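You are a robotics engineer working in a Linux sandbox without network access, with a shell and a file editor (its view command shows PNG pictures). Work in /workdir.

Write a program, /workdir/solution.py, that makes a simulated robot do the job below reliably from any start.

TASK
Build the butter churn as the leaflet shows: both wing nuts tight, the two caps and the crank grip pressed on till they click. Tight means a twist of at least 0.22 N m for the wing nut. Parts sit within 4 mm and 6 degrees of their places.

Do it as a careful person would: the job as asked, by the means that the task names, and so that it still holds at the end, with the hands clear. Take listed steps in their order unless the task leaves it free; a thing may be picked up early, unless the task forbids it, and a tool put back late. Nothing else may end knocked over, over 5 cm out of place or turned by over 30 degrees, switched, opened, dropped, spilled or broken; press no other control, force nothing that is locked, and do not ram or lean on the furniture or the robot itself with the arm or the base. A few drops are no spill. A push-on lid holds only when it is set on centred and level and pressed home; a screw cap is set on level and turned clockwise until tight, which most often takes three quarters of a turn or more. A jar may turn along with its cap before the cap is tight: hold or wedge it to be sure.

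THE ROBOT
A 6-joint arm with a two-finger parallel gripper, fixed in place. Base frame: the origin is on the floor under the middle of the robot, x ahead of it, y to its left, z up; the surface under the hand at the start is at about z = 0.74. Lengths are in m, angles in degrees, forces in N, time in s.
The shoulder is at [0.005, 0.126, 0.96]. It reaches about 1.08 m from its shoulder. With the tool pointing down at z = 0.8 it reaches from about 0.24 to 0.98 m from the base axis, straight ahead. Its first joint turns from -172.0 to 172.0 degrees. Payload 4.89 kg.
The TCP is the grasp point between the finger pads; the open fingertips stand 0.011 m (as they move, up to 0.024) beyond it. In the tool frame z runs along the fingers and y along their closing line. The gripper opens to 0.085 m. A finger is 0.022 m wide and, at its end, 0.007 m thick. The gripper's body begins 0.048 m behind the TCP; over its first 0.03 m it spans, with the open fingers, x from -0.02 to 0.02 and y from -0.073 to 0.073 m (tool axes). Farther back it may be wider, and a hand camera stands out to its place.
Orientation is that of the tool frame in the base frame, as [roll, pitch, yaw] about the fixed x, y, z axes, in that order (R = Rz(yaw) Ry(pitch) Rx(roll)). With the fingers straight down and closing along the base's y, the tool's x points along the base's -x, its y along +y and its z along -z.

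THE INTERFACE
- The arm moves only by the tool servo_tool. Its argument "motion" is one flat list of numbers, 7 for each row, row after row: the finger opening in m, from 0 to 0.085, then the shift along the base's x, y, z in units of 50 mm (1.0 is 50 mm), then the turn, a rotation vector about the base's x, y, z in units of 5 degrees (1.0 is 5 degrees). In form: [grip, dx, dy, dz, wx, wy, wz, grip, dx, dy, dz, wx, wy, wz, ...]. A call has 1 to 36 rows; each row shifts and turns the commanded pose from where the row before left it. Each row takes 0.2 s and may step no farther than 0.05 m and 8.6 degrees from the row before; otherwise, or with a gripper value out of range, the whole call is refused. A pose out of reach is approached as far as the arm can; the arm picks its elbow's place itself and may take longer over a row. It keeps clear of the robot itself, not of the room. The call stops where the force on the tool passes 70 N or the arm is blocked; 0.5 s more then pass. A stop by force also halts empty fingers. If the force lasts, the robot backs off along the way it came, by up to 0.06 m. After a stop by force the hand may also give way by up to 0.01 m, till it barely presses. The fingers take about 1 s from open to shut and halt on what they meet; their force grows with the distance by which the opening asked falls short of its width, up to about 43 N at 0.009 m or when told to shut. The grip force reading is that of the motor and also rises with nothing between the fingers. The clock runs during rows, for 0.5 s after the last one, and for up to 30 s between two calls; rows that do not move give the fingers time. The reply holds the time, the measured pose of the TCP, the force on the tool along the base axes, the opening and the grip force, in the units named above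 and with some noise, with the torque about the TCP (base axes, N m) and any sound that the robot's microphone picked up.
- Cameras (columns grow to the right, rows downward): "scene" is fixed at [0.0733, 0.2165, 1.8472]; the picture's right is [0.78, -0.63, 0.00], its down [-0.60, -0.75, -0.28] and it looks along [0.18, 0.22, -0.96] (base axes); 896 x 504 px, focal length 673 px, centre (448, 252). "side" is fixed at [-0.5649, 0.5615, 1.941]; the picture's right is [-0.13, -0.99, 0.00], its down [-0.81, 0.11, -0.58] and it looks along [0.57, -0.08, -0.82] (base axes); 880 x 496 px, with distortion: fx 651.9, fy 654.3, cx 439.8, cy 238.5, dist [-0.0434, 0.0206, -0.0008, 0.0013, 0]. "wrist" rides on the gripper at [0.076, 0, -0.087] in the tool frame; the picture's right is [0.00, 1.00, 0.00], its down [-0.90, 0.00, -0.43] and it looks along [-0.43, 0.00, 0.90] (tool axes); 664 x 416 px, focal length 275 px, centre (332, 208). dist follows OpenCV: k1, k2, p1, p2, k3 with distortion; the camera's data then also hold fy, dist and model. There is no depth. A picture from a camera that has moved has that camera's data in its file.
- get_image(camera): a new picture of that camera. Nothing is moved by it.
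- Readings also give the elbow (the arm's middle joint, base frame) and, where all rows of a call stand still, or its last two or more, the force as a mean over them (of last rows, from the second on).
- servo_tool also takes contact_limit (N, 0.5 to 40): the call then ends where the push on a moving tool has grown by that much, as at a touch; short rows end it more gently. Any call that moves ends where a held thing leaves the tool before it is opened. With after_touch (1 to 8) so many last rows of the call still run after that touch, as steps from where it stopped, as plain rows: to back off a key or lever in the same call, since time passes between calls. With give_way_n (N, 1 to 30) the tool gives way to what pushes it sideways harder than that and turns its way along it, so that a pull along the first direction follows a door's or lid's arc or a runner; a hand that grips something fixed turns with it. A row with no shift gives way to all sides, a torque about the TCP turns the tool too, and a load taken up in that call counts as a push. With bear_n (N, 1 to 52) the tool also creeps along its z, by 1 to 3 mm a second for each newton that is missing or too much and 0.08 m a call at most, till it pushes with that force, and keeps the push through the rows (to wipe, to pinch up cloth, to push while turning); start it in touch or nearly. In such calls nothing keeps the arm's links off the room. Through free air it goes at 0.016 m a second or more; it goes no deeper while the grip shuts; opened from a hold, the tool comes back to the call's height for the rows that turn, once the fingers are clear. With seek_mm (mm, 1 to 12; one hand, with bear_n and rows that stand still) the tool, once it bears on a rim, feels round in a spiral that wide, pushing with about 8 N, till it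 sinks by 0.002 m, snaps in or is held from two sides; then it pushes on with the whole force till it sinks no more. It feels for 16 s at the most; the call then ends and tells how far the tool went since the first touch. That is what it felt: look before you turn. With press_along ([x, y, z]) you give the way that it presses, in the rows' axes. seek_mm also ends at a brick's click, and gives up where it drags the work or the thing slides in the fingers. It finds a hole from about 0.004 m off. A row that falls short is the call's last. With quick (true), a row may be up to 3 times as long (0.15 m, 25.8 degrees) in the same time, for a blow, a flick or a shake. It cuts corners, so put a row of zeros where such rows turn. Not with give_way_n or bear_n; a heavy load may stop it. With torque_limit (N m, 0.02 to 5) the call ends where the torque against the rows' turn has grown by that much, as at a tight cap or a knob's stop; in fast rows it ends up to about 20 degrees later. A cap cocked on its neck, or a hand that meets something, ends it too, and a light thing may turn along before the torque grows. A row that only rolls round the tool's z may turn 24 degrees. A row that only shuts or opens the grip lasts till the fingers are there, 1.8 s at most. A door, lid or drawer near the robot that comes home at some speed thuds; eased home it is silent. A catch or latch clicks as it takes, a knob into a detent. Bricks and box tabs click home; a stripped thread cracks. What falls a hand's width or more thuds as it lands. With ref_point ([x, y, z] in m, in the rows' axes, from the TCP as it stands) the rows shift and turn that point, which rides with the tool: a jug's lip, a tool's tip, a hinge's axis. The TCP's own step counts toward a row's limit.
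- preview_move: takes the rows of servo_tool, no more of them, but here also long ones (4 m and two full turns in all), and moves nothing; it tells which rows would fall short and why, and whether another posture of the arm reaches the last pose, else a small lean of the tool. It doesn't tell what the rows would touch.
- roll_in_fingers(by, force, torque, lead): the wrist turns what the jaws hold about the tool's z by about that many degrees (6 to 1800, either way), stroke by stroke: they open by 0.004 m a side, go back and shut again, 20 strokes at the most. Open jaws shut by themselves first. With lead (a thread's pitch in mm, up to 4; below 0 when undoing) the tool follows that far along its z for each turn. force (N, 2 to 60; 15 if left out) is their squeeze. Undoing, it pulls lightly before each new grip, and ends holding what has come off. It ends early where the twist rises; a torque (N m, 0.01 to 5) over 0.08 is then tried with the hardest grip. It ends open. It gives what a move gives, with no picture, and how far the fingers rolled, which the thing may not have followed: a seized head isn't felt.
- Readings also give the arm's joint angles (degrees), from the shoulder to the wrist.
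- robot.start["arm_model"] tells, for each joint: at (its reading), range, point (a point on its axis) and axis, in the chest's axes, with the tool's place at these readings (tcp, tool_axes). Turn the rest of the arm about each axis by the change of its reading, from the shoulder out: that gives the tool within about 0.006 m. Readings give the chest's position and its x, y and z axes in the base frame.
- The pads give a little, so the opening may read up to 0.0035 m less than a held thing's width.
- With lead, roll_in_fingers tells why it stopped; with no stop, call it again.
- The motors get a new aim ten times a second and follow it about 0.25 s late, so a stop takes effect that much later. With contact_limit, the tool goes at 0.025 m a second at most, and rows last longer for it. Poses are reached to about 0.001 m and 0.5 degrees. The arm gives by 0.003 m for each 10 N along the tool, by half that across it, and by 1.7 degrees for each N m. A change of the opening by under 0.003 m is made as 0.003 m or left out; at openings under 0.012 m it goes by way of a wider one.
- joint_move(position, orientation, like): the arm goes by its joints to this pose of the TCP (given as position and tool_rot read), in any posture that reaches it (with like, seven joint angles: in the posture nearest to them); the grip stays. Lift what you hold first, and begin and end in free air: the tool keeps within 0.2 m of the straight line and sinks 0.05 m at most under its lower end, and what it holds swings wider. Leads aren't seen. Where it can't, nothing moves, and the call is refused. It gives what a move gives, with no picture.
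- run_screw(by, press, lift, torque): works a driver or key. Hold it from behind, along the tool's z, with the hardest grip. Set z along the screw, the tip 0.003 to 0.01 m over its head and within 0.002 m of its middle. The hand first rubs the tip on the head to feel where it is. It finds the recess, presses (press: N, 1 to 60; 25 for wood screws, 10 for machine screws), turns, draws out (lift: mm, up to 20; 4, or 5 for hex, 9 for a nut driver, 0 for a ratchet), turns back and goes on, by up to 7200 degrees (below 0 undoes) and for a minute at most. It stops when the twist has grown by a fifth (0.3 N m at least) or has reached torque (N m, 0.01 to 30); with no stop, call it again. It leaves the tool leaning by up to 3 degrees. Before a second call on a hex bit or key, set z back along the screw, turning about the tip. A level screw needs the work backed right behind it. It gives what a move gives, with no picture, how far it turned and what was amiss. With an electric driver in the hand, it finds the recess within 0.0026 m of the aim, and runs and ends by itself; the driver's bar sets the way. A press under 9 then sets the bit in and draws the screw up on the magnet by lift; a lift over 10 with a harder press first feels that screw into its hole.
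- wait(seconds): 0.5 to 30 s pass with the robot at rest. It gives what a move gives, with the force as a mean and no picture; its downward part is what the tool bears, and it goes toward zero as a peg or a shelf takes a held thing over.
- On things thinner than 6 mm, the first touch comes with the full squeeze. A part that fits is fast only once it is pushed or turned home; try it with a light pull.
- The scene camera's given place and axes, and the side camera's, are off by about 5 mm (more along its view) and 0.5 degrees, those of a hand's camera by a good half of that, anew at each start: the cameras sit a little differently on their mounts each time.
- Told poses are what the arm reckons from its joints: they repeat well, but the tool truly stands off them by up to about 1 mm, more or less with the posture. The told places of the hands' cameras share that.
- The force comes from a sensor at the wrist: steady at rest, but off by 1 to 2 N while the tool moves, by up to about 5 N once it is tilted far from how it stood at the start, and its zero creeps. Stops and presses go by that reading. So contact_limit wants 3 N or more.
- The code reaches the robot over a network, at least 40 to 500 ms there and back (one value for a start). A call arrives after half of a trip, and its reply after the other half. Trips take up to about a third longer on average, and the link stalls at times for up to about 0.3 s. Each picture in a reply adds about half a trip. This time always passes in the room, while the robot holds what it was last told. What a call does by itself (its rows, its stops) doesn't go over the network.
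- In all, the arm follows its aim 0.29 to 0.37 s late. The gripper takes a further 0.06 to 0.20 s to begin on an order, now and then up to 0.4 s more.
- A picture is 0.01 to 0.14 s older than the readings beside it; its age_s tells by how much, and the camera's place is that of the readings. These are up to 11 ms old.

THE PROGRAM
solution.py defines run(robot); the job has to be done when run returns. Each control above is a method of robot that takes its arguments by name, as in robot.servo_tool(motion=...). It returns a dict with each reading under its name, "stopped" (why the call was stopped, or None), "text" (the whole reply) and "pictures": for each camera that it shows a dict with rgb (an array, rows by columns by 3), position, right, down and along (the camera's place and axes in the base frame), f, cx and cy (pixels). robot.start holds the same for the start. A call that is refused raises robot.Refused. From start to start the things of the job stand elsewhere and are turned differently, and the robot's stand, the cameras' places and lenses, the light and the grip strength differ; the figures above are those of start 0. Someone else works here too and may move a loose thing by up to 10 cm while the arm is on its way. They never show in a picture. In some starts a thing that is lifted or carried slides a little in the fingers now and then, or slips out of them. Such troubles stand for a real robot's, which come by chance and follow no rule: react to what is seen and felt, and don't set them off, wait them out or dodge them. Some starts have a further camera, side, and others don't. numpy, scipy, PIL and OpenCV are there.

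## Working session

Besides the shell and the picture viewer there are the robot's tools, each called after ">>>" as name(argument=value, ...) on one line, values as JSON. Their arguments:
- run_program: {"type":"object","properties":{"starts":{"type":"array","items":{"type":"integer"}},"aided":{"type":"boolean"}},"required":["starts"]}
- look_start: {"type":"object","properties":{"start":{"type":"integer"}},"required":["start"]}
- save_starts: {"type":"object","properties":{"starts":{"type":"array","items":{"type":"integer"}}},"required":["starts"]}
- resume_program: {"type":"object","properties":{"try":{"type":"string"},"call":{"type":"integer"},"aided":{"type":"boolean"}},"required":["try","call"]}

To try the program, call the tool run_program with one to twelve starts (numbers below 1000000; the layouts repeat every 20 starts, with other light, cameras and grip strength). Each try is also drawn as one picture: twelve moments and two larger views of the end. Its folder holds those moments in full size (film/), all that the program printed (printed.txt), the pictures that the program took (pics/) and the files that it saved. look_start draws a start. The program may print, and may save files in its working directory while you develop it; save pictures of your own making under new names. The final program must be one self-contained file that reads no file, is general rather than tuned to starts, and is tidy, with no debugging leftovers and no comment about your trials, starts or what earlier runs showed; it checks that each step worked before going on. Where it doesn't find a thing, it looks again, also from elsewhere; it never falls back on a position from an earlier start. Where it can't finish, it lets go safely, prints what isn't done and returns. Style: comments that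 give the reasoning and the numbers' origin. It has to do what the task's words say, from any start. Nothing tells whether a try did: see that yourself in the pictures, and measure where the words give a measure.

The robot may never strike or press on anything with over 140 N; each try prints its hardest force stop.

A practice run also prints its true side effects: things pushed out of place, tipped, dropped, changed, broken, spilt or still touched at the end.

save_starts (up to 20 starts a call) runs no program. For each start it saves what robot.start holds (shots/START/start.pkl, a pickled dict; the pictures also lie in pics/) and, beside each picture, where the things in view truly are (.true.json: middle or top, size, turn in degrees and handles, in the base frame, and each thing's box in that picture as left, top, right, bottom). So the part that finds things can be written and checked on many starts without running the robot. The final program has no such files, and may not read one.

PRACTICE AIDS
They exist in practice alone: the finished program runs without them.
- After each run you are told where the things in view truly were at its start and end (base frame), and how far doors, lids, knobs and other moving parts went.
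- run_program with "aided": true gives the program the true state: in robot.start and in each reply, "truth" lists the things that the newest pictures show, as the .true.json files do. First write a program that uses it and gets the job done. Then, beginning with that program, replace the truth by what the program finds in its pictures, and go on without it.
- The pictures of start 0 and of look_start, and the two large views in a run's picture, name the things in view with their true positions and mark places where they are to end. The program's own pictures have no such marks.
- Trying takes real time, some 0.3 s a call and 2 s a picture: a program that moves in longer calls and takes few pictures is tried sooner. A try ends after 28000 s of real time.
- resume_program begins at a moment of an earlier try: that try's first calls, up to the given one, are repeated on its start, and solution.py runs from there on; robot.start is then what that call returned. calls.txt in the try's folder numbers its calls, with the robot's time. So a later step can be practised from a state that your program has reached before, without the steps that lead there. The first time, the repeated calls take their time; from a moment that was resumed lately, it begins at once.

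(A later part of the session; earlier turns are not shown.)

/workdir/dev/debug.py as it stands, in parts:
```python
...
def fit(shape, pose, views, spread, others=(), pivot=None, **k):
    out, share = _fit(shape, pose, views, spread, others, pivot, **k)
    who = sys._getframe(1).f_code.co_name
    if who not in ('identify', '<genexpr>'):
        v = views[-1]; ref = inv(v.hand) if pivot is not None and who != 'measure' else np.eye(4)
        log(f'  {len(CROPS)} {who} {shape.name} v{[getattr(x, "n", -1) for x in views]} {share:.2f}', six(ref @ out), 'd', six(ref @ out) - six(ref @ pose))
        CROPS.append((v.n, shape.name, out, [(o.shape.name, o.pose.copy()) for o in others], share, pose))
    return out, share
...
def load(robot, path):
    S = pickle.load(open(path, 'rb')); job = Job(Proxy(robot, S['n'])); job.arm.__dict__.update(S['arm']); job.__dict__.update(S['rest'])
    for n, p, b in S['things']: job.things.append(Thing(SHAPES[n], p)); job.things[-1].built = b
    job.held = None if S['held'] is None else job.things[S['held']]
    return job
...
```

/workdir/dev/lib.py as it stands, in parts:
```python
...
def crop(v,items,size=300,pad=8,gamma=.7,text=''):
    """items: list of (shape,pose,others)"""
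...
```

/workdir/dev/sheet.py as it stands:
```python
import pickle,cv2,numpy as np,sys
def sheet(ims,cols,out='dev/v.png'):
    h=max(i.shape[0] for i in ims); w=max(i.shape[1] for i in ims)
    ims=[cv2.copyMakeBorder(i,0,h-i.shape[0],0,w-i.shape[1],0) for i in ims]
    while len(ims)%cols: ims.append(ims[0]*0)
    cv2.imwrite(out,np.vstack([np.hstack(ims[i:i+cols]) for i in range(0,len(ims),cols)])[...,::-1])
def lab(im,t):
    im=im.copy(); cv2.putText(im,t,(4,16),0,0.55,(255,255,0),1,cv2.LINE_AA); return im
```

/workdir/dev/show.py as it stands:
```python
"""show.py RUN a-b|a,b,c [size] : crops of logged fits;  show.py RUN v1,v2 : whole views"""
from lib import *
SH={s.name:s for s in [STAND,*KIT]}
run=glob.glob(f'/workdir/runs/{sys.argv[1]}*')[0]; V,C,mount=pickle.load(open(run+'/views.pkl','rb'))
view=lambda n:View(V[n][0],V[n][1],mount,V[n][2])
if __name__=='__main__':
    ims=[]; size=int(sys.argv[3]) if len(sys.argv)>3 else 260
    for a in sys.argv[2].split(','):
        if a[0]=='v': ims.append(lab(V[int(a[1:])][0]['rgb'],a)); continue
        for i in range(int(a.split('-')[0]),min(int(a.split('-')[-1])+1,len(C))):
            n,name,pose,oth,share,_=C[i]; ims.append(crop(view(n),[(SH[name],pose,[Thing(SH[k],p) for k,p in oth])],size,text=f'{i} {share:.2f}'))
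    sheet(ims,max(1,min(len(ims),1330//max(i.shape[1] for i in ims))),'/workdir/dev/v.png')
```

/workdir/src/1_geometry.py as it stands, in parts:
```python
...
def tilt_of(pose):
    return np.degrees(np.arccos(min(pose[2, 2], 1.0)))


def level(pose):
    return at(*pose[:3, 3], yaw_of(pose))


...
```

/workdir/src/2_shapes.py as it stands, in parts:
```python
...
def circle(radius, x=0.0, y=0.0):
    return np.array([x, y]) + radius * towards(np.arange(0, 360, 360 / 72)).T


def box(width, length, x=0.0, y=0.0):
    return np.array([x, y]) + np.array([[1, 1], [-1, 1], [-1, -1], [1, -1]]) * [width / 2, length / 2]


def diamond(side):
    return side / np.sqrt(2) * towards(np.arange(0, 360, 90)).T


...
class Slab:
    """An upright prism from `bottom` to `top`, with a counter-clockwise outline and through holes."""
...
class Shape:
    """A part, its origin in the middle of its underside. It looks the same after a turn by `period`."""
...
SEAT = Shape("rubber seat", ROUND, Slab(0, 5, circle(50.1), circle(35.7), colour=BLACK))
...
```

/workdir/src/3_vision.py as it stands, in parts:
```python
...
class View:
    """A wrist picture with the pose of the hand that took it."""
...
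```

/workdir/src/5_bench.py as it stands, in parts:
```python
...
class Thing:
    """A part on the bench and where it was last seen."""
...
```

```bash
cd /workdir; d=$(ls -d runs/* | tail -1); echo $d; cat $d/log.txt | cut -c1-240
```

```text
runs/020_start0
  0 measure small gear v[0] 0.74 [409.59 160.83 744.19  -0.     0.    77.05] d [ 0.19  0.14 -0.32 -0.    0.   -0.  ]
  1 measure small gear v[0, 1] 0.82 [409.61 160.8  744.06  -0.     0.    47.09] d [ 0.03 -0.04  0.09 -0.   -0.    0.04]
   #419 servo {'contact_limit': 6} [409.3 160.5 781.4] yaw 24.4 F [0.3, -0.7, 0.0] T [0.11, 0.03, 0.0] w 35.7 0.2 
  2 check_hold small gear v[2] 0.76 [  0.75   0.11 -37.49  -0.3   -1.47  22.85] d [ 0.21  0.11 -0.05 -0.22 -1.28  0.16]
held 18.4 [ 0.  -0.7 -1.4] [ 0.12 -0.01 -0.01]
== 12p call 422 t=86
  3 measure shaft v[3] 0.45 [273.57 416.05 773.56  -0.3    0.09 -32.73] d [ 0.   -0.   -0.   -0.02  0.31 -0.31]
  4 check_hold small gear v[4] 0.75 [  0.8    0.15 -37.52  -0.24  -1.36  22.72] d [ 0.06  0.04 -0.03  0.06  0.1  -0.13]
  5 measure shaft v[4] 0.48 [273.57 416.05 773.56  -0.3    0.11 -32.73] d [-0.   -0.    0.    0.01  0.02 -0.  ]
== 12b call 429 t=98
err [0.02 0.12 3.61] F [ 0.3 -0.6 -0.5]
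   #430 servo {'contact_limit': 5} [273.9 416.4 949.8] yaw 32.5 F [0.5, -0.2, 0.0] T [0.05, 0.05, -0.01] w 18.4 38.0 ['stopped in row 21: TOUCH']
left [-0.01  0.25  0.63] below peg 34.28576824670722
  6 measure small gear v[5, 6] 0.77 [273.85 415.84 912.15  -0.26  -0.07  55.15] d [-0.02 -0.23  0.51 -0.26 -0.07 -0.07]
== 13 call 435 t=113
  7 measure crank wheel v[7] 0.40 [518.5   79.95 744.76   0.    -0.   -36.96] d [ 0.2   0.17  0.28  0.   -0.   -0.  ]
  8 measure crank wheel v[7, 8] 0.39 [518.44  79.97 744.34   0.    -0.   -36.95] d [-0.03  0.03 -0.66  0.   -0.    0.02]
   #445 servo {'contact_limit': 6} [518.1  80.1 781.5] yaw 30.7 F [0.3, -0.7, 0.2] T [0.11, 0.04, 0.0] w 40.7 0.0 
  9 check_hold crank wheel v[9] 0.31 [  0.34   0.06 -37.06   1.65  -0.48 -67.64] d [ 0.24  0.06  0.2   1.72 -0.83  0.01]
held 26.0 [ 0.3 -0.5 -1. ] [ 0.07  0.03 -0.01]
== 13p call 448 t=129
  10 measure bridge v[10] 0.72 [273.17 415.82 895.93   0.05  -0.12 -34.67] d [-0.04 -0.98 -0.    0.    0.   -0.1 ]
  11 check_hold crank wheel v[11] 0.39 [  0.4    0.1  -36.9    1.83  -0.47 -67.45] d [0.06 0.04 0.15 0.18 0.01 0.18]
  12 measure bridge v[11] 0.77 [273.05 415.83 895.93   0.05  -0.12 -34.66] d [-0.12  0.02  0.   -0.   -0.    0.01]
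== 13b call 457 t=144
err [-0.25 -0.11  4.21] F [ 0.  -0.3 -0.7]
   #458 servo {'contact_limit': 5} [243.2 373.3 949.6] yaw 33.1 F [-0.2, 0.0, 0.6] T [0.01, -0.03, 0.0] w 24.8 40.0 ['stopped in row 21: TOUCH']
left [-0.59  0.14  0.81] below peg 33.18712850283998
  13 measure crank wheel v[12, 13] 0.76 [243.11 372.96 912.29   0.45  -0.29 -34.16] d [-0.04  0.3   0.4   0.45 -0.29  0.18]
== 14 call 464 t=160
  14 measure black cap v[14] 0.75 [578.55 188.33 743.86  -0.    -0.     0.  ] d [ 0.15  0.34  0.22 -0.    0.    0.  ]
  15 measure black cap v[14, 15] 0.67 [578.37 188.3  743.14  -0.    -0.     0.  ] d [-0.18 -0.03 -0.72 -0.   -0.   -0.  ]
   #474 servo {'contact_limit': 6} [579.1 188.5 770.4] yaw 0.3 F [0.2, -0.2, 0.3] T [0.04, 0.02, 0.0] w 38.4 0.0 
  16 check_hold black cap v[16] 0.72 [ -0.62   0.02 -27.35  -0.31  -1.01  -0.3 ] d [ 0.11  0.02  0.   -0.11 -1.21 -0.  ]
held 22.8 [ 0.1 -0.4 -1. ] [ 0.07  0.01 -0.02]
== 14p call 477 t=175
  17 measure bridge v[17] 0.75 [272.76 416.   895.97   0.05  -0.12 -34.64] d [-0.29  0.17  0.04 -0.   -0.    0.02]
  18 check_hold black cap v[18] 0.53 [ -0.44  -0.01 -27.21  -0.37  -1.27  -0.3 ] d [ 0.18 -0.03  0.14 -0.06 -0.26 -0.  ]
  19 measure bridge v[18] 0.76 [272.88 416.17 895.99   0.05  -0.12 -34.67] d [ 0.13  0.17  0.02  0.    0.   -0.02]
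== 14b call 484 t=186
err [-0.11  0.05  4.35] F [ 0.2 -0.4  0.3]
   #485 servo {'contact_limit': 5} [243.6 373.5 963.9] yaw 55.8 F [0.1, -0.1, 1.4] T [0.03, -0.01, 0.0] w 22.8 43.0 ['stopped in row 9: TOUCH']
left [-0.06 -0.28  0.75] below peg 9.249539798267051
   #486 servo {'bear_n': 12} [244.1 373.9 963.6] yaw 55.8 F [-1.1, -2.09, 10.96] T [0.1, 0.05, -0.01] w 22.8 43.0 
left [0.44 0.12 0.45]
   #487 servo {'bear_n': 24} [243.9 373.7 962.4] yaw 55.8 F [-2.31, -2.85, 20.97] T [0.03, 0.07, -0.01] w 22.8 42.5 ['heard: snap']
left [ 0.24 -0.08 -0.75]
   #488 servo {'bear_n': 36} [244.2 374.2 958.8] yaw 55.8 F [-3.71, -3.63, 31.8] T [-0.1, 0.16, -0.02] w 22.8 42.8 
left [ 0.54  0.42 -4.35]
   #489 servo {'bear_n': 48} [244.2 374.2 958.7] yaw 55.8 F [-5.54, -5.31, 46.41] T [-0.14, 0.18, -0.03] w 22.8 42.6 
left [ 0.54  0.42 -4.45]
   #490 servo {'bear_n': 1} [244.2 374.  959.1] yaw 55.8 F [-0.36, -0.57, 9.13] T [0.06, 0.02, 0.0] w 22.8 42.5 ['heard: pop']
left [ 0.54  0.22 -4.05]
   #491 servo {} [244.1 374.  958.2] yaw 55.8 F [-0.04, -0.56, 0.96] T [0.08, -0.01, 0.0] w 31.5 0.1 ['heard: snap']
  20 measure black cap v[19, 20] 0.63 [242.95 372.63 935.65   0.15  -0.09  55.49] d [ 0.02 -0.39 -0.3   0.15 -0.09 -0.  ]
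== 15 call 496 t=246
  21 measure yellow cap v[21] 0.39 [505.53 180.9  743.63  -0.    -0.    -0.  ] d [ 0.19  0.52  0.03 -0.    0.   -0.  ]
  22 measure yellow cap v[21, 22] 0.52 [505.4  180.62 743.9    0.    -0.    -0.  ] d [-0.14 -0.28  0.27  0.   -0.   -0.  ]
   #504 servo {'contact_limit': 6} [504.9 180.4 770.7] yaw 15.2 F [0.5, -0.7, 0.2] T [0.12, 0.07, 0.0] w 31.5 0.2 
  23 check_hold yellow cap v[23] 0.67 [  0.51  -0.02 -26.8    0.29  -1.21 -15.2 ] d [-0.17 -0.02  0.    0.21 -0.92  0.  ]
held 17.3 [ 0.4 -0.8 -0.6] [ 0.12  0.06 -0.02]
== 15p call 507 t=260
  24 measure shaft v[24] 0.49 [273.56 416.06 773.56  -0.09   0.14 -33.41] d [-0.01  0.01  0.01  0.2   0.04 -0.68]
  25 check_hold yellow cap v[25] 0.48 [  0.53   0.01 -26.79   0.34  -1.39 -15.2 ] d [ 0.02  0.04  0.01  0.05 -0.18 -0.  ]
  26 measure shaft v[25] 0.57 [273.56 416.06 773.56  -0.03   0.26 -33.37] d [ 0.   -0.   -0.    0.06  0.12  0.04]
== 15b call 516 t=274
err [-0.22 -0.21  4.64] F [ 0.4 -0.5  0. ]
   #517 servo {'contact_limit': 5} [274.5 415.7 964. ] yaw 56.1 F [0.3, -0.5, 1.2] T [0.08, 0.04, 0.0] w 17.3 43.0 ['stopped in row 9: TOUCH']
left [ 0.16 -0.12  0.64] below peg 9.359217039530108
   #518 servo {'bear_n': 12} [274.7 415.6 963.6] yaw 56.0 F [0.25, -0.27, 10.52] T [0.09, 0.04, 0.0] w 17.3 42.5 
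left [ 0.36 -0.22  0.24]
   #519 servo {'bear_n': 24} [274.6 416.4 961.2] yaw 56.1 F [-1.13, -1.44, 20.8] T [0.09, 0.07, 0.03] w 16.8 42.3 ['heard: snap']
left [ 0.26  0.58 -2.16]
   #520 servo {'bear_n': 36} [274.7 416.4 959.2] yaw 56.1 F [-1.42, -1.7, 32.9] T [0.09, 0.03, 0.0] w 16.3 42.7 
left [ 0.36  0.58 -4.16]
   #521 servo {'bear_n': 48} [274.7 416.4 959.1] yaw 56.1 F [-2.83, -3.41, 46.45] T [0.04, 0.18, -0.02] w 16.3 42.3 
left [ 0.36  0.58 -4.26]
   #522 servo {'bear_n': 1} [274.2 415.8 959.3] yaw 56.0 F [0.59, 0.1, 9.17] T [0.25, 0.02, 0.0] w 16.3 42.9 
left [-0.14 -0.02 -4.06]
  27 measure yellow cap v[26, 27] 0.56 [273.33 415.27 937.3    0.25  -0.91  40.8 ] d [-0.91 -0.45  0.73  0.25 -0.91 -0.  ]
== 16 call 528 t=348
  28 measure crank grip v[28] 0.82 [620.82 148.59 743.17  -0.    -0.     0.  ] d [-0.07  0.12  0.15 -0.   -0.   -0.  ]
  29 measure crank grip v[28, 29] 0.78 [620.74 148.86 743.1    0.    -0.     0.  ] d [-0.08  0.26 -0.07  0.   -0.   -0.  ]
   #536 servo {'contact_limit': 6} [621.1 148.6 783.7] yaw 14.6 F [1.0, -0.7, 0.2] T [0.09, 0.15, 0.01] w 34.5 0.0 
  30 check_hold crank grip v[30] 0.82 [  0.11   0.07 -40.87   0.25  -0.67 -14.6 ] d [ 0.47  0.07 -0.07  0.37 -0.74 -0.  ]
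held 18.9 [ 0.3 -0.6 -0.7] [ 0.1   0.04 -0.02]
== 16p call 539 t=363
  31 measure crank wheel v[31] 0.76 [243.24 373.23 912.35   0.46  -0.29 -34.57] d [ 0.12  0.27  0.06  0.    0.   -0.41]
  32 check_hold crank grip v[32] 0.71 [  0.2    0.07 -40.8    0.24  -0.76 -14.6 ] d [ 0.09  0.    0.07 -0.01 -0.1   0.  ]
  33 measure crank wheel v[32] 0.84 [243.15 372.97 912.36   0.46  -0.29 -34.58] d [-0.08 -0.27  0.    0.    0.   -0.01]
== 16b call 548 t=381
err [-0.24 -0.18  3.65] F [-0.1  0.1 -0.2]
   #549 servo {'contact_limit': 5} [228.3 351.9 964.5] yaw 54.8 F [0.6, -0.3, 1.6] T [0.07, 0.06, 0.01] w 18.9 36.1 ['stopped in row 15: TOUCH']
left [-0.3   0.03 -0.45] below peg 22.74898885010998
   #550 servo {'bear_n': 12} [228.6 351.9 963.4] yaw 54.8 F [0.16, -0.76, 9.18] T [0.15, 0.05, 0.0] w 18.9 36.3 ['heard: snap']
left [ 0.    0.03 -1.55]
   #551 servo {'bear_n': 24} [228.5 351.7 963. ] yaw 54.8 F [-2.0, -2.97, 22.04] T [0.02, 0.12, 0.01] w 18.9 36.5 
left [-0.1  -0.17 -1.95]
   #552 servo {'bear_n': 36} [229.4 352.6 951.2] yaw 54.8 F [-1.6, -2.06, 25.38] T [0.06, 0.13, 0.01] w 18.4 36.6 
left [  0.8    0.73 -13.75]
   #553 servo {'bear_n': 48} [229.1 352.  947.1] yaw 54.9 F [-3.27, -3.33, 41.95] T [0.25, -0.07, 0.04] w 18.4 35.7 ['heard: pop']
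left [  0.5    0.13 -17.85]
   #554 servo {'bear_n': 1} [229.2 352.4 947.6] yaw 54.8 F [1.04, 0.87, 8.6] T [0.15, 0.02, 0.0] w 18.4 35.9 
left [  0.6    0.53 -17.35]
   #555 servo {} [228.6 351.6 947.2] yaw 54.8 F [1.01, 0.02, 1.29] T [0.07, 0.1, 0.0] w 28.3 0.1 ['heard: snap']
  34 measure crank grip v[33, 34] 0.76 [228.7  351.65 923.37   0.22  -0.45  40.2 ] d [ 0.35  0.06 -0.78  0.22 -0.45 -0.  ]
== 17 call 560 t=468
```

View /workdir/runs/020_start0/film.png

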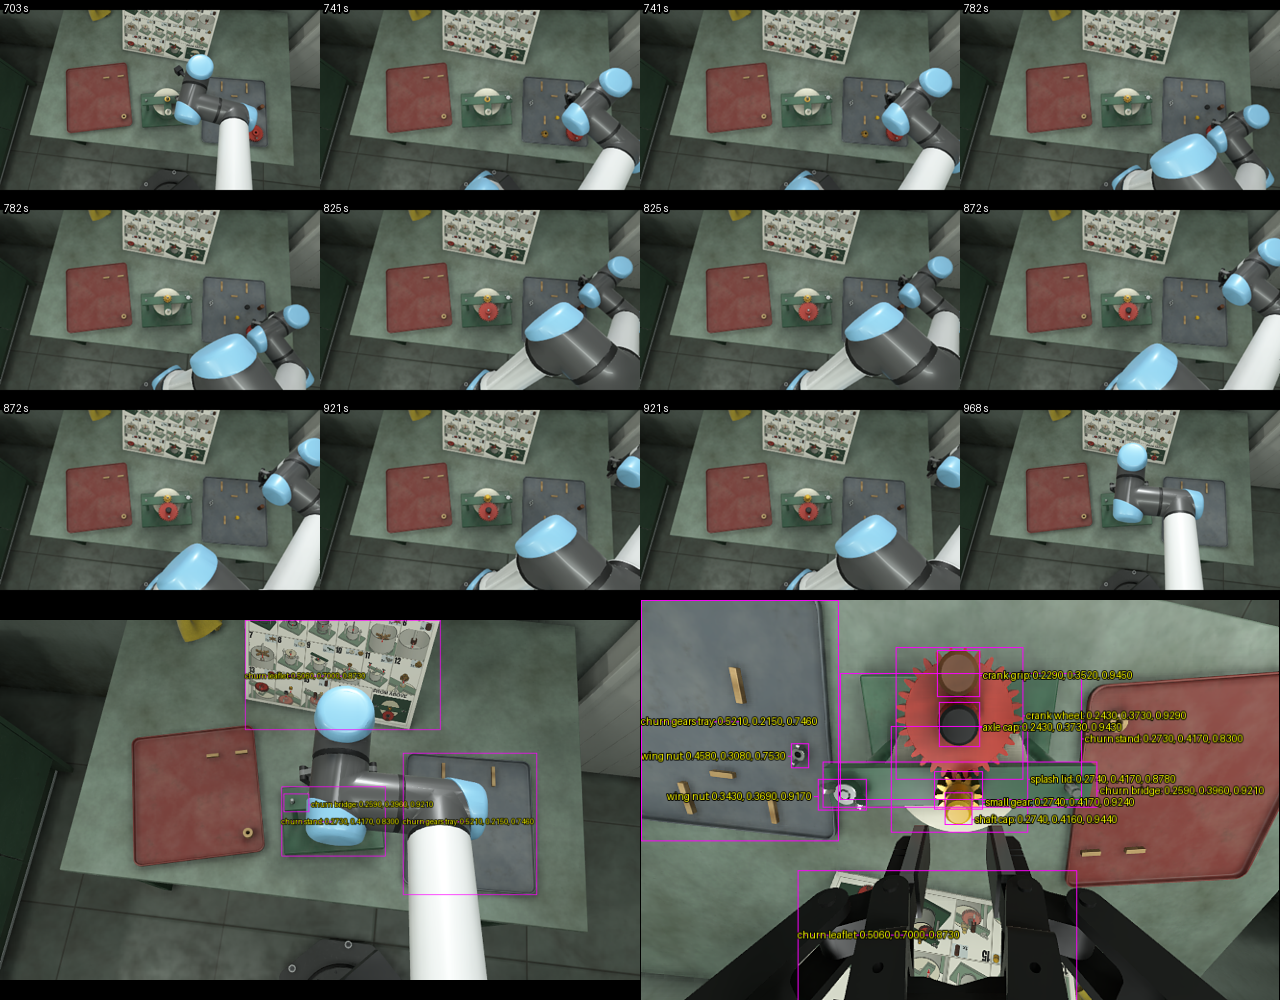

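```bash
cd /workdir/dev; python3 show.py 020 0,2,3,5,7,8,9,11,13,15,16,18,20,21,22,25,27,30,33,34 260
```

```text
(no output)
```

View /workdir/dev/v.png

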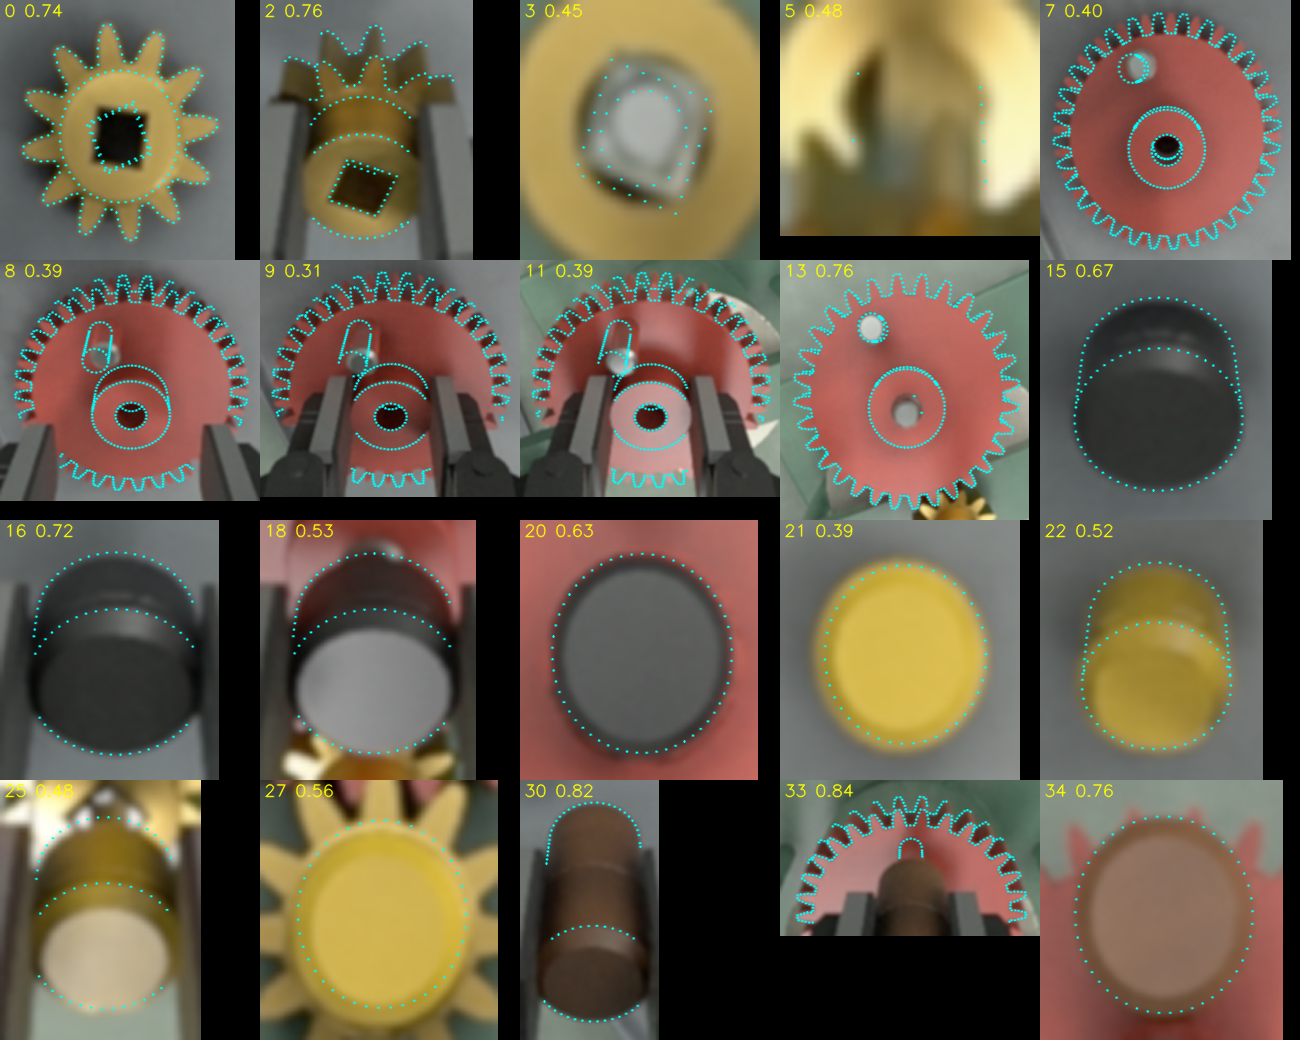

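```bash
cd /workdir
cat dev/meas.py | head -70; cat dev/m8.py; python3 - <<'E'
import json,glob
seen=set()
for f in glob.glob('/workdir/runs/020_start0/**/*.json',recursive=True)+glob.glob('/workdir/shots/*/pics/*.true.json'):
    d=json.load(open(f))
    for t in d.get('things',[]):
        if t['name'] not in seen: seen.add(t['name']); print(t['name'],t['size'],t['foot_top_z'])
E
```

```text
import sys; sys.path.insert(0,'dev')
from base import *
from sheet import *
from scipy.optimize import least_squares
from scipy.ndimage import map_coordinates
np.set_printoptions(precision=2,suppress=True,linewidth=150)
_a=np.radians(25.43)
NOM=np.array([[0,1,0],[-np.cos(_a),0,-np.sin(_a)],[-np.sin(_a),0,np.cos(_a)]]).T
def rv(w): return Rot.from_rotvec(w,degrees=True).as_matrix()
class View:
    def __init__(s,c,d,usecam=False):
        s.rgb=c['rgb']; s.im=cv2.GaussianBlur(c['rgb'].astype(np.float32),(0,0),0.7)
        s.R=np.array([c['right'],c['down'],c['along']]).T@NOM.T; s.R=Rot.from_matrix(s.R).as_matrix()
        s.p=np.array(d['position'])*1000
        if usecam: s.p=c['position']*1000-s.R@[76.33,0,-86.66]-[-1.01,.39,-.74]
        s.f=c['f']; s.c=np.array([c['cx'],c['cy']])
    def cam(s,h):
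        return s.p+s.R@(np.array([76,0,-87.])+h[:3]), s.R@rv(h[3:6])@NOM
    def proj(s,P,h):
        C,R=s.cam(h); q=(P-C)@R
        return q[:,:2]/q[:,2:]*s.f*(1+(h[6]/100 if len(h)>6 else 0))+s.c-0.5
def circ(r,z,x=0,y=0,n=None,a0=0,a1=360):
    n=n or 48; a=np.radians(np.linspace(a0,a1,n,endpoint=False))
    return np.c_[x+r*np.cos(a),y+r*np.sin(a),0*a+z],np.c_[-np.sin(a),np.cos(a),0*a]
def line(A,B,n=16,m=0.08):
    A=np.array(A,float);B=np.array(B,float);t=np.linspace(m,1-m,n)[:,None]
    return A+(B-A)*t,np.tile((B-A)/np.linalg.norm(B-A),(n,1))
def poly(V,z,n=12,m=0.1):
    return cat([line([*V[i],z],[*V[(i+1)%len(V)],z],n,m) for i in range(len(V))])
def rect(w,h,z,x=0,y=0,n=12,m=0.1): return poly(np.array([[-w,-h],[w,-h],[w,h],[-w,h]])/2+[x,y],z,n,m)
def cat(L): return np.vstack([l[0] for l in L]),np.vstack([l[1] for l in L])
def sil(r,z0,z1,C,x=0,y=0,n=10):
    d=C[:2]-[x,y]; D=np.linalg.norm(d); a=np.arctan2(d[1],d[0]); b=np.arccos(min(r/D,0.999))
    return cat([line([x+r*np.cos(a+s*b),y+r*np.sin(a+s*b),z0],[x+r*np.cos(a+s*b),y+r*np.sin(a+s*b),z1],n) for s in(1,-1)])
def near(r,z,C,x=0,y=0,n=24,half=70):
    d=C[:2]-[x,y]; a=np.degrees(np.arctan2(d[1],d[0])); return circ(r,z,x,y,n,a-half,a+half)
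def far(r,z,C,x=0,y=0,n=24,half=70):
    d=C[:2]-[x,y]; a=np.degrees(np.arctan2(d[1],d[0]))+180; return circ(r,z,x,y,n,a-half,a+half)
def search(im,uv,nn,L):
    t=np.arange(-L-1,L+1.01,0.5); tt=np.c_[-nn[:,1],nn[:,0]]; pr=0
    for k in(-1,0,1):
        q=(uv[:,None]+nn[:,None]*t[None,:,None]+k*0.7*tt[:,None]).astype(np.float32)
        pr=pr+np.stack([map_coordinates(im[...,c],[q[...,1],q[...,0]],order=1,mode='nearest') for c in range(3)],-1)/3
    g=np.linalg.norm(pr[:,2:]-pr[:,:-2],axis=2); t=t[1:-1]
    sc=g*np.exp(-.5*(t/(L*.8))**2); pk=np.zeros_like(g,bool); pk[:,1:-1]=(g[:,1:-1]>=g[:,2:])&(g[:,1:-1]>=g[:,:-2])
    i=np.clip(np.argmax(sc*pk,1),1,len(t)-2); r=np.arange(len(i)); a,b,c=g[r,i-1],g[r,i],g[r,i+1]
    return t[i]+0.25*(a-c)/np.minimum(a-2*b+c,-1e-6),b*pk[r,i]
def fit(model,views,par,free,h,freeh=(),Ls=(8,5,3,2,2),draw=None,gmin=3,quiet=False):
    par=dict(par); h=np.array(h,float); free=free.split(); freeh=list(freeh)
    def un(x):
        p=dict(par); p.update(zip(free,x)); hh=h.copy(); hh[freeh]=x[len(free):]; return p,hh
    def pts(v,p,hh):
        Rz=rv([0,0,p.get('yaw',0)])@rv([p.get('rx',0),p.get('ry',0),0]); o=np.array([p['x'],p['y'],p['z']]); C=Rz.T@(v.cam(hh)[0]-o)
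        P,T=cat(model(p,C)); return P@Rz.T+o,T@Rz.T
    x=np.r_[[par[k] for k in free],h[freeh]]
    for L in Ls:
        p,hh=un(x); obs=[]
        for v in views:
            P,T=pts(v,p,hh); uv=v.proj(P,hh); t=v.proj(P+T*.1,hh)-uv; t/=np.linalg.norm(t,axis=1)[:,None]; nn=np.c_[t[:,1],-t[:,0]]
            d,g=search(v.im,uv,nn,L); ok=(g>gmin)&(uv[:,0]>3)&(uv[:,0]<660)&(uv[:,1]>3)&(uv[:,1]<380)&((uv[:,1]<243)|(abs(uv[:,0]-332)<85))
            obs.append((uv+nn*d[:,None],nn,ok,np.sqrt(np.minimum(g,20)/20)))
        def res(x):
            p,hh=un(x); return np.concatenate([(((v.proj(pts(v,p,hh)[0],hh)-o)*nn).sum(1)*w)[ok] for v,(o,nn,ok,w) in zip(views,obs)])
        r=least_squares(res,x,loss='cauchy',f_scale=max(0.2,L/10),max_nfev=15); x=r.x
    p,hh=un(x); sd=np.sqrt(np.diag(np.linalg.pinv(r.jac.T@r.jac)))*0.25
    if not quiet: print(' '.join(f'{k}={v:.2f}({s:.2f})' for k,v,s in zip(free+[f'h{i}' for i in freeh],x,sd)),'| med',round(np.median(abs(r.fun)),3),len(r.fun))
    if draw is not None:
        for v in views[:draw[1]]:
            uv=v.proj(pts(v,p,hh)[0],hh); lo=np.clip(uv.min(0)-8,0,[640,400]).astype(int); hi=np.clip(uv.max(0)+8,lo+10,[664,416]).astype(int); s=draw[2]/max(hi-lo)
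            im=cv2.resize((255*(v.rgb[lo[1]:hi[1],lo[0]:hi[0]]/255)**.7).astype(np.uint8),None,fx=s,fy=s,interpolation=cv2.INTER_CUBIC)
from meas import *
VV,_,mount=pickle.load(open('runs/011_start0/views.pkl','rb'))
for i,(c,h,o) in enumerate(VV): PP[f'n{i}']=(c,{'position':h[:3,3]/1000})
vs=V('3stand_low 4stand_side 3stand_top 3stand_side n13 n14 5spin0 5spin90 5spin-90 5spin45 5spin135 5spin-45 n2 n9 n5 n6 n0 n1')
def m(p,C): return [rect(p['w'],p['l'],p['zb'],n=30)]
fit(m,vs,dict(x=272.9,y=417.1,z=740,w=227,l=153,zb=24,yaw=-34.5),'x y w l zb yaw',H0,Ls=(2,2,2))
fit(m,vs,dict(x=272.9,y=417.1,z=740,w=227,l=153,zb=24,yaw=-34.5),'x y w l yaw',H0,Ls=(2,2,2))
def m(p,C):
    d=np.hypot(*C[:2]); return [far(p['ri'],p['zf'],C,half=60),near(p['ro'],p['zb'],C,half=55),near(p['ro'],p['zt'],C,half=55),far(p['ri'],p['zt'],C,half=60)]
fit(m,V('4stand_side 3stand_side n2 n9 n5 n6'),dict(x=272.9,y=417.1,z=740,ri=52.3,ro=55.6,zt=36.5,zf=24,zb=24),'zt zf zb',H0,Ls=(2,2,2))
churn stand [0.23, 0.16, 0.18] [0.74, 0.92]
rubber seat [0.101, 0.101, 0.005] [0.752, 0.757]
churn pot [0.117, 0.117, 0.105] [0.744, 0.849]
square shaft [0.018, 0.018, 0.173] [0.744, 0.917]
wooden dasher [0.072, 0.065, 0.02] [0.744, 0.764]
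wooden spacer [0.023, 0.023, 0.02] [0.744, 0.764]
splash lid [0.121, 0.121, 0.021] [0.744, 0.765]
churn bridge [0.204, 0.082, 0.05] [0.752, 0.802]
flanged bush [0.024, 0.024, 0.012] [0.744, 0.756]
small gear [0.034, 0.034, 0.024] [0.744, 0.767]
thrust washer [0.027, 0.027, 0.004] [0.752, 0.756]
crank wheel [0.079, 0.079, 0.034] [0.744, 0.778]
wing nut [0.034, 0.018, 0.018] [0.744, 0.762]
shaft cap [0.018, 0.018, 0.015] [0.744, 0.759]
```

```bash
cd /workdir/dev; python3 - <<'E'
import sys; sys.argv=['x','013']
from show import *
ims=[]
def add(runid,i,z=None,part=None,size=430):
    V,C,mount=pickle.load(open(glob.glob(f'/workdir/runs/{runid}*')[0]+'/views.pkl','rb'))
    n,name,pose,oth,share,_=C[i]; v=View(V[n][0],V[n][1],mount,V[n][2]); pose=pose.copy()
    if z: pose[2,3]=z
    sh=SH[name]
    if part: sh=Shape('x',90,*[sh.slabs[k] for k in part])
    ims.append(crop(v,[(sh,pose,[])],size,text=f'{runid} {i}',pad=10))
add('013',15,744,(0,1)); add('013',15,744,(3,)); add('013',16,None,(3,)); add('013',20,772.5,(1,)); add('013',24,772.5,(3,)); add('013',6,764)
sheet(ims,3,'/workdir/dev/v.png')
E
```

```text
(no output)
```

View /workdir/dev/v.png

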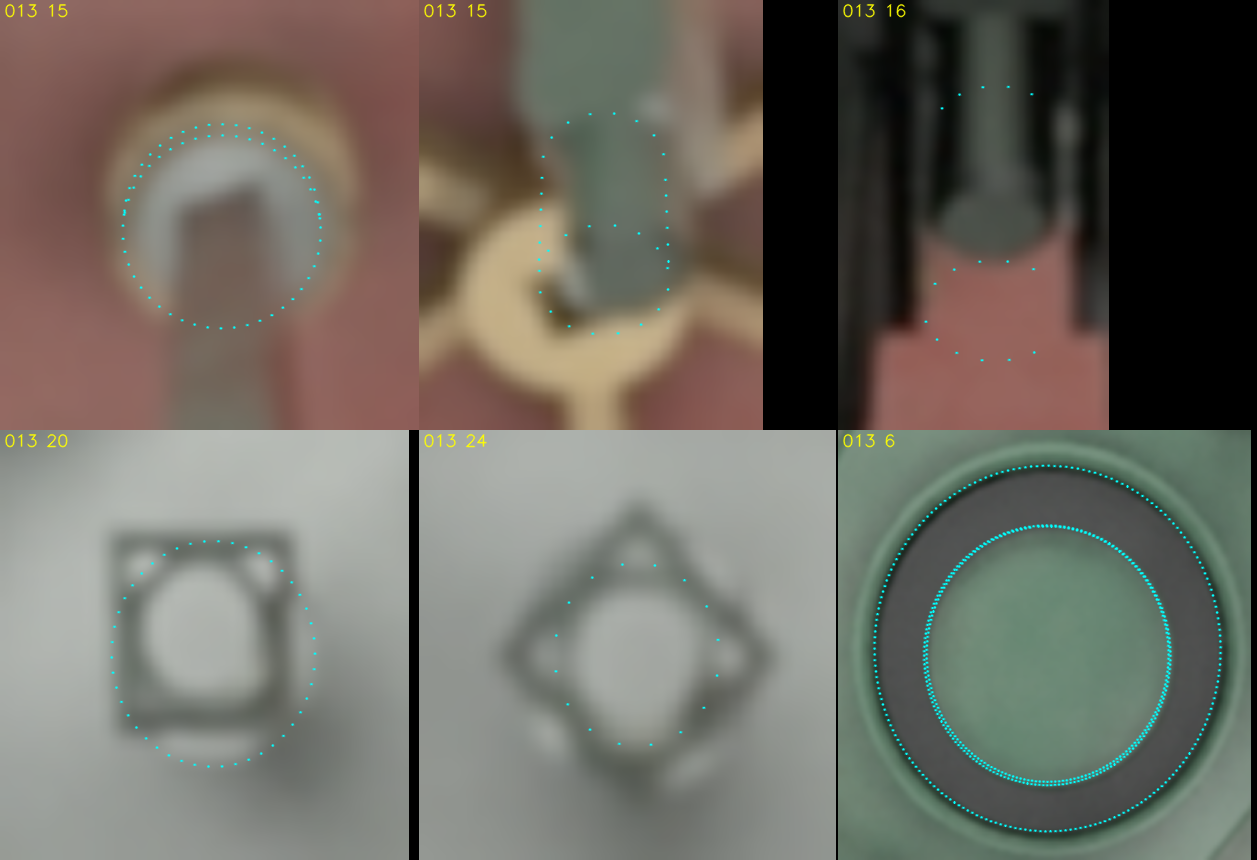

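```bash
cd /workdir/dev; cat > p1.py <<'E'
import sys; sys.argv=['x','013']
from show import *
cache={}
def get(runid,i,z=None,extra=()):
    if runid not in cache: cache[runid]=pickle.load(open(glob.glob(f'/workdir/runs/{runid}*')[0]+'/views.pkl','rb'))
    V,C,mount=cache[runid]; n,name,pose,oth,share,_=C[i]; pose=pose.copy()
    if z: pose=level(pose); pose[2,3]=z
    return pose,[View(V[k][0],V[k][1],mount,V[k][2]) for k in (n,*[n+e for e in extra])],[Thing(SH[k],p) for k,p in oth],z
def tune(make,p,cases,steps=(0.6,0.3,0.15),lean=0):
    def score(p,show=False):
        sh=make(**p); r=[fit(sh,pose,vs,(1,1,0 if z else 1,lean,lean,3 if sh.period else 0),o,reaches=(3,2)) for pose,vs,o,z in cases]
        if show: print([(round(s,2),*(q[:3,3]-c[0][:3,3]).round(1).tolist()) for (q,s),c in zip(r,cases)])
        return np.mean([s for _,s in r])
    best=score(p,True)
    for st in steps:
        for k in p:
            for d in (st,-st):
                while True:
                    q=dict(p); q[k]=round(q[k]+d,2); s=score(q)
                    if s>best+.002: p,best=q,s
                    else: break
    print(p,best); score(p,True)
cap=lambda r,h,r2,h2: Shape('c',0,Slab(0,h,circle(r)),Slab(h,h2,circle(r2)))
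if __name__=='__main__':
  tune(cap,dict(r=10.8,h=13,r2=9.4,h2=15),[get('020',15,744,(-1,)),get('020',16),get('020',18),get('020',20,936,(-1,))])
  tune(cap,dict(r=8.7,h=13,r2=7,h2=15),[get('020',22,744,(-1,)),get('020',23),get('020',25),get('020',27,936.3,(-1,))])
  tune(cap,dict(r=9.3,h=40,r2=8,h2=42),[get('020',29,744,(-1,)),get('020',30),get('020',32),get('020',34,924,(-1,))])
  sh=lambda c0,c1,rc,s,h,rt: Shape('s',90,Slab(0,c0,circle(3.5)),Slab(c0,c1,circle(rc)),Slab(c1,h,diamond(s)),Slab(h,173,circle(rt)))
  tune(sh,dict(c0=18,c1=22,rc=8.7,s=8,h=163,rt=3),[get('013',15,744,(-1,)),get('013',16),get('013',18),get('013',20,772.5,(-1,)),get('013',24,772.5),get('014',3,772.5),get('014',17,772.5),get('014',38,772.5),get('020',3,772.5),get('020',24,772.5)],lean=0.3)
E
time python3 p1.py
```

```text
[(np.float64(0.6), 0.1, 0.0, -0.0), (np.float64(0.59), 0.8, 0.0, -0.2), (np.float64(0.58), 0.4, 0.7, 0.1), (np.float64(0.62), 0.2, 0.2, 0.0)]
{'r': 10.8, 'h': 12.7, 'r2': 8.95, 'h2': 15} 0.7144308345225162
[(np.float64(0.75), 0.2, 0.0, -0.0), (np.float64(0.72), 0.6, -0.0, 0.4), (np.float64(0.64), -0.0, -0.2, 1.4), (np.float64(0.75), 0.1, 0.1, 0.0)]
[(np.float64(0.5), 0.6, -0.0, 0.0), (np.float64(0.44), 1.5, 0.7, -0.9), (np.float64(0.6), 0.8, 1.5, -0.9), (np.float64(0.49), 0.4, 0.8, 0.0)]
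{'r': 8.4, 'h': 12.7, 'r2': 6.4, 'h2': 14.7} 0.6951303878663679
[(np.float64(0.67), 0.6, -0.1, 0.0), (np.float64(0.69), 0.8, 0.2, 0.3), (np.float64(0.72), 0.3, 0.4, 0.9), (np.float64(0.7), 0.7, 0.8, -0.0)]
[(np.float64(0.61), 0.0, 0.0, 0.0), (np.float64(0.56), -0.1, -0.0, 0.9), (np.float64(0.52), 0.4, 0.5, 0.0), (np.float64(0.55), -0.1, -0.2, 0.0)]
{'r': 9.3, 'h': 40.3, 'r2': 7.4, 'h2': 42.6} 0.72813056437185
[(np.float64(0.73), 0.0, -0.1, -0.0), (np.float64(0.71), 0.0, -0.0, 0.6), (np.float64(0.71), -0.2, -0.3, 1.1), (np.float64(0.76), -0.1, -0.3, -0.0)]
[(np.float64(0.61), -0.1, 0.4, 0.0), (np.float64(0.68), 0.0, -0.3, 0.1), (np.float64(0.7), -0.3, 0.0, -0.1), (np.float64(0.59), -0.1, 0.2, -0.0), (np.float64(0.56), -0.4, 0.1, -0.0), (np.float64(0.55), 0.0, 0.1, -0.0), (np.float64(0.53), -0.4, 0.2, -0.0), (np.float64(0.44), -0.1, 0.2, 0.0), (np.float64(0.5), -0.0, -0.3, 0.0), (np.float64(0.43), 0.2, -0.2, 0.0)]
{'c0': 18, 'c1': 21.1, 'rc': 8.55, 's': 8.15, 'h': 163.9, 'rt': 4.05} 0.6364224987847846
[(np.float64(0.55), -0.2, 0.5, -0.0), (np.float64(0.68), 0.1, -0.2, 0.5), (np.float64(0.73), -0.2, 0.0, 0.1), (np.float64(0.6), 0.1, 0.1, -0.0), (np.float64(0.62), -0.1, 0.0, -0.0), (np.float64(0.62), -0.0, 0.1, -0.0), (np.float64(0.68), -0.3, 0.2, -0.0), (np.float64(0.74), -0.1, 0.2, 0.0), (np.float64(0.51), -0.2, -0.0, 0.0), (np.float64(0.64), 0.2, 0.2, 0.0)]
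real	0m5.508s
user	0m5.386s
sys	0m0.288s
```

```bash
cd /workdir/dev; cat > p2.py <<'E'
from p1 import *
sh=lambda c0,c1,rc,s,h,rt,h2,r2: Shape('s',90,Slab(0,c0,circle(3.5)),Slab(c0,c1,circle(rc)),Slab(c1,h,diamond(s)),Slab(h,h2,circle(rt)),Slab(h2,173,circle(r2)))
tune(sh,dict(c0=18,c1=21.5,rc=8.55,s=8.15,h=163.5,rt=3.9,h2=171.8,r2=2.7),[get('013',15,744,(-1,)),get('013',16),get('013',18),get('013',20,772.5,(-1,)),get('013',24,772.5),get('014',3,772.5),get('014',17,772.5),get('014',38,772.5),get('020',3,772.5),get('020',24,772.5)],lean=0.3)
nut=lambda r,h,x0,x1,w,b,t: Shape('n',180,Slab(0,h,circle(r),circle(3.9)),Slab(b,t,box(x1-x0,w,(x0+x1)/2)),Slab(b,t,box(x1-x0,w,-(x0+x1)/2)))
tune(nut,dict(r=8.2,h=11,x0=7,x1=17,w=3.7,b=4,t=18),[get('016',2,744,(-1,)),get('016',3),get('016',5),get('018',0,908)])
bush=lambda rb,hb,r,ri: Shape('b',0,Slab(0,hb,circle(rb),circle(ri)),Slab(hb,12,circle(r),circle(ri)))
tune(bush,dict(rb=8.4,hb=9,r=11.65,ri=5.8),[get('014',36,744,(-1,)),get('014',37),get('014',39),get('014',41,907,(-1,)),get('018',1,900,(-1,))])
for i in (6,):
    pose,vs,o,z=get('013',6,764,(-1,)); pose[:2,3]=272.54,417.32
    for v in (vs[:1],vs[1:],vs):
        q,s=fit(SEAT,pose,v,(2,2,2,1,1,0),o); print(q[:3,3],tilt_of(q),s)
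        q,s=fit(SEAT,pose,v,(2,2,.5,.3,.3,0),o); print(q[:3,3],tilt_of(q),s)
sheet([crop(v,[(SEAT,pose,o)],500) for v in vs],2,'/workdir/dev/v.png')
E
python3 p2.py | sed 's/np.float64//g'
```

```text
[((0.58), -0.2, 0.4, -0.0), ((0.64), 0.1, -0.1, -0.2), ((0.64), -0.1, 0.1, -0.5), ((0.59), 0.0, 0.2, -0.0), ((0.57), -0.2, 0.1, -0.0), ((0.6), -0.0, 0.2, -0.0), ((0.62), -0.3, 0.2, -0.0), ((0.57), -0.1, 0.2, 0.0), ((0.46), -0.1, -0.1, 0.0), ((0.48), 0.2, 0.1, 0.0)]
{'c0': 18, 'c1': 20.9, 'rc': 8.55, 's': 8.0, 'h': 164.1, 'rt': 3.9, 'h2': 170.6, 'r2': 2.25} 0.6606114277196936
[((0.54), -0.1, 0.6, 0.0), ((0.63), 0.1, 0.1, -0.3), ((0.68), 0.0, 0.1, -0.2), ((0.66), 0.1, 0.1, 0.0), ((0.67), -0.2, -0.0, -0.0), ((0.73), -0.1, 0.1, -0.0), ((0.76), -0.4, 0.2, -0.0), ((0.7), -0.1, 0.2, 0.0), ((0.67), -0.1, 0.2, 0.0), ((0.57), 0.0, 0.2, 0.0)]
[((0.61), -0.0, -0.0, -0.0), ((0.59), 0.1, 0.1, -0.3), ((0.62), 0.1, -0.1, 0.1), ((0.46), 0.1, -0.5, 0.0)]
{'r': 8.2, 'h': 11.15, 'x0': 7.6, 'x1': 15.8, 'w': 3.55, 'b': 4, 't': 17.4} 0.6121649956672599
[((0.63), -0.0, -0.0, -0.0), ((0.66), -0.0, 0.0, -0.1), ((0.68), 0.0, -0.1, -0.1), ((0.47), 0.1, -0.2, 0.0)]
[((0.81), 0.1, 0.0, 0.0), ((0.56), 0.1, 0.0, -0.1), ((0.68), -0.0, -0.0, 0.0), ((0.7), -0.2, -0.1, -0.0), ((0.73), -0.2, 0.1, -0.0)]
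{'rb': 7.8, 'hb': 7.8, 'r': 11.65, 'ri': 5.95} 0.7439406179954184
[((0.79), 0.1, 0.0, 0.0), ((0.65), 0.0, 0.1, -0.1), ((0.75), 0.1, 0.2, -0.3), ((0.73), -0.2, -0.1, -0.0), ((0.8), -0.3, 0.1, -0.0)]
[272.46 416.97 770.65] 0.4456956944337797 0.34839201251081814
[272.37 417.41 764.27] 0.12909482995282368 0.5670107441345014
[272.61 416.29 765.26] 0.1421367241594091 0.5844956068689867
[272.64 416.56 764.07] 0.15605020636439515 0.6300214616716238
[272.51 416.53 770.97] 2.377652455978606 0.4870279683814938
[272.51 416.76 764.48] 0.12119918427600691 0.5770050310239245
```

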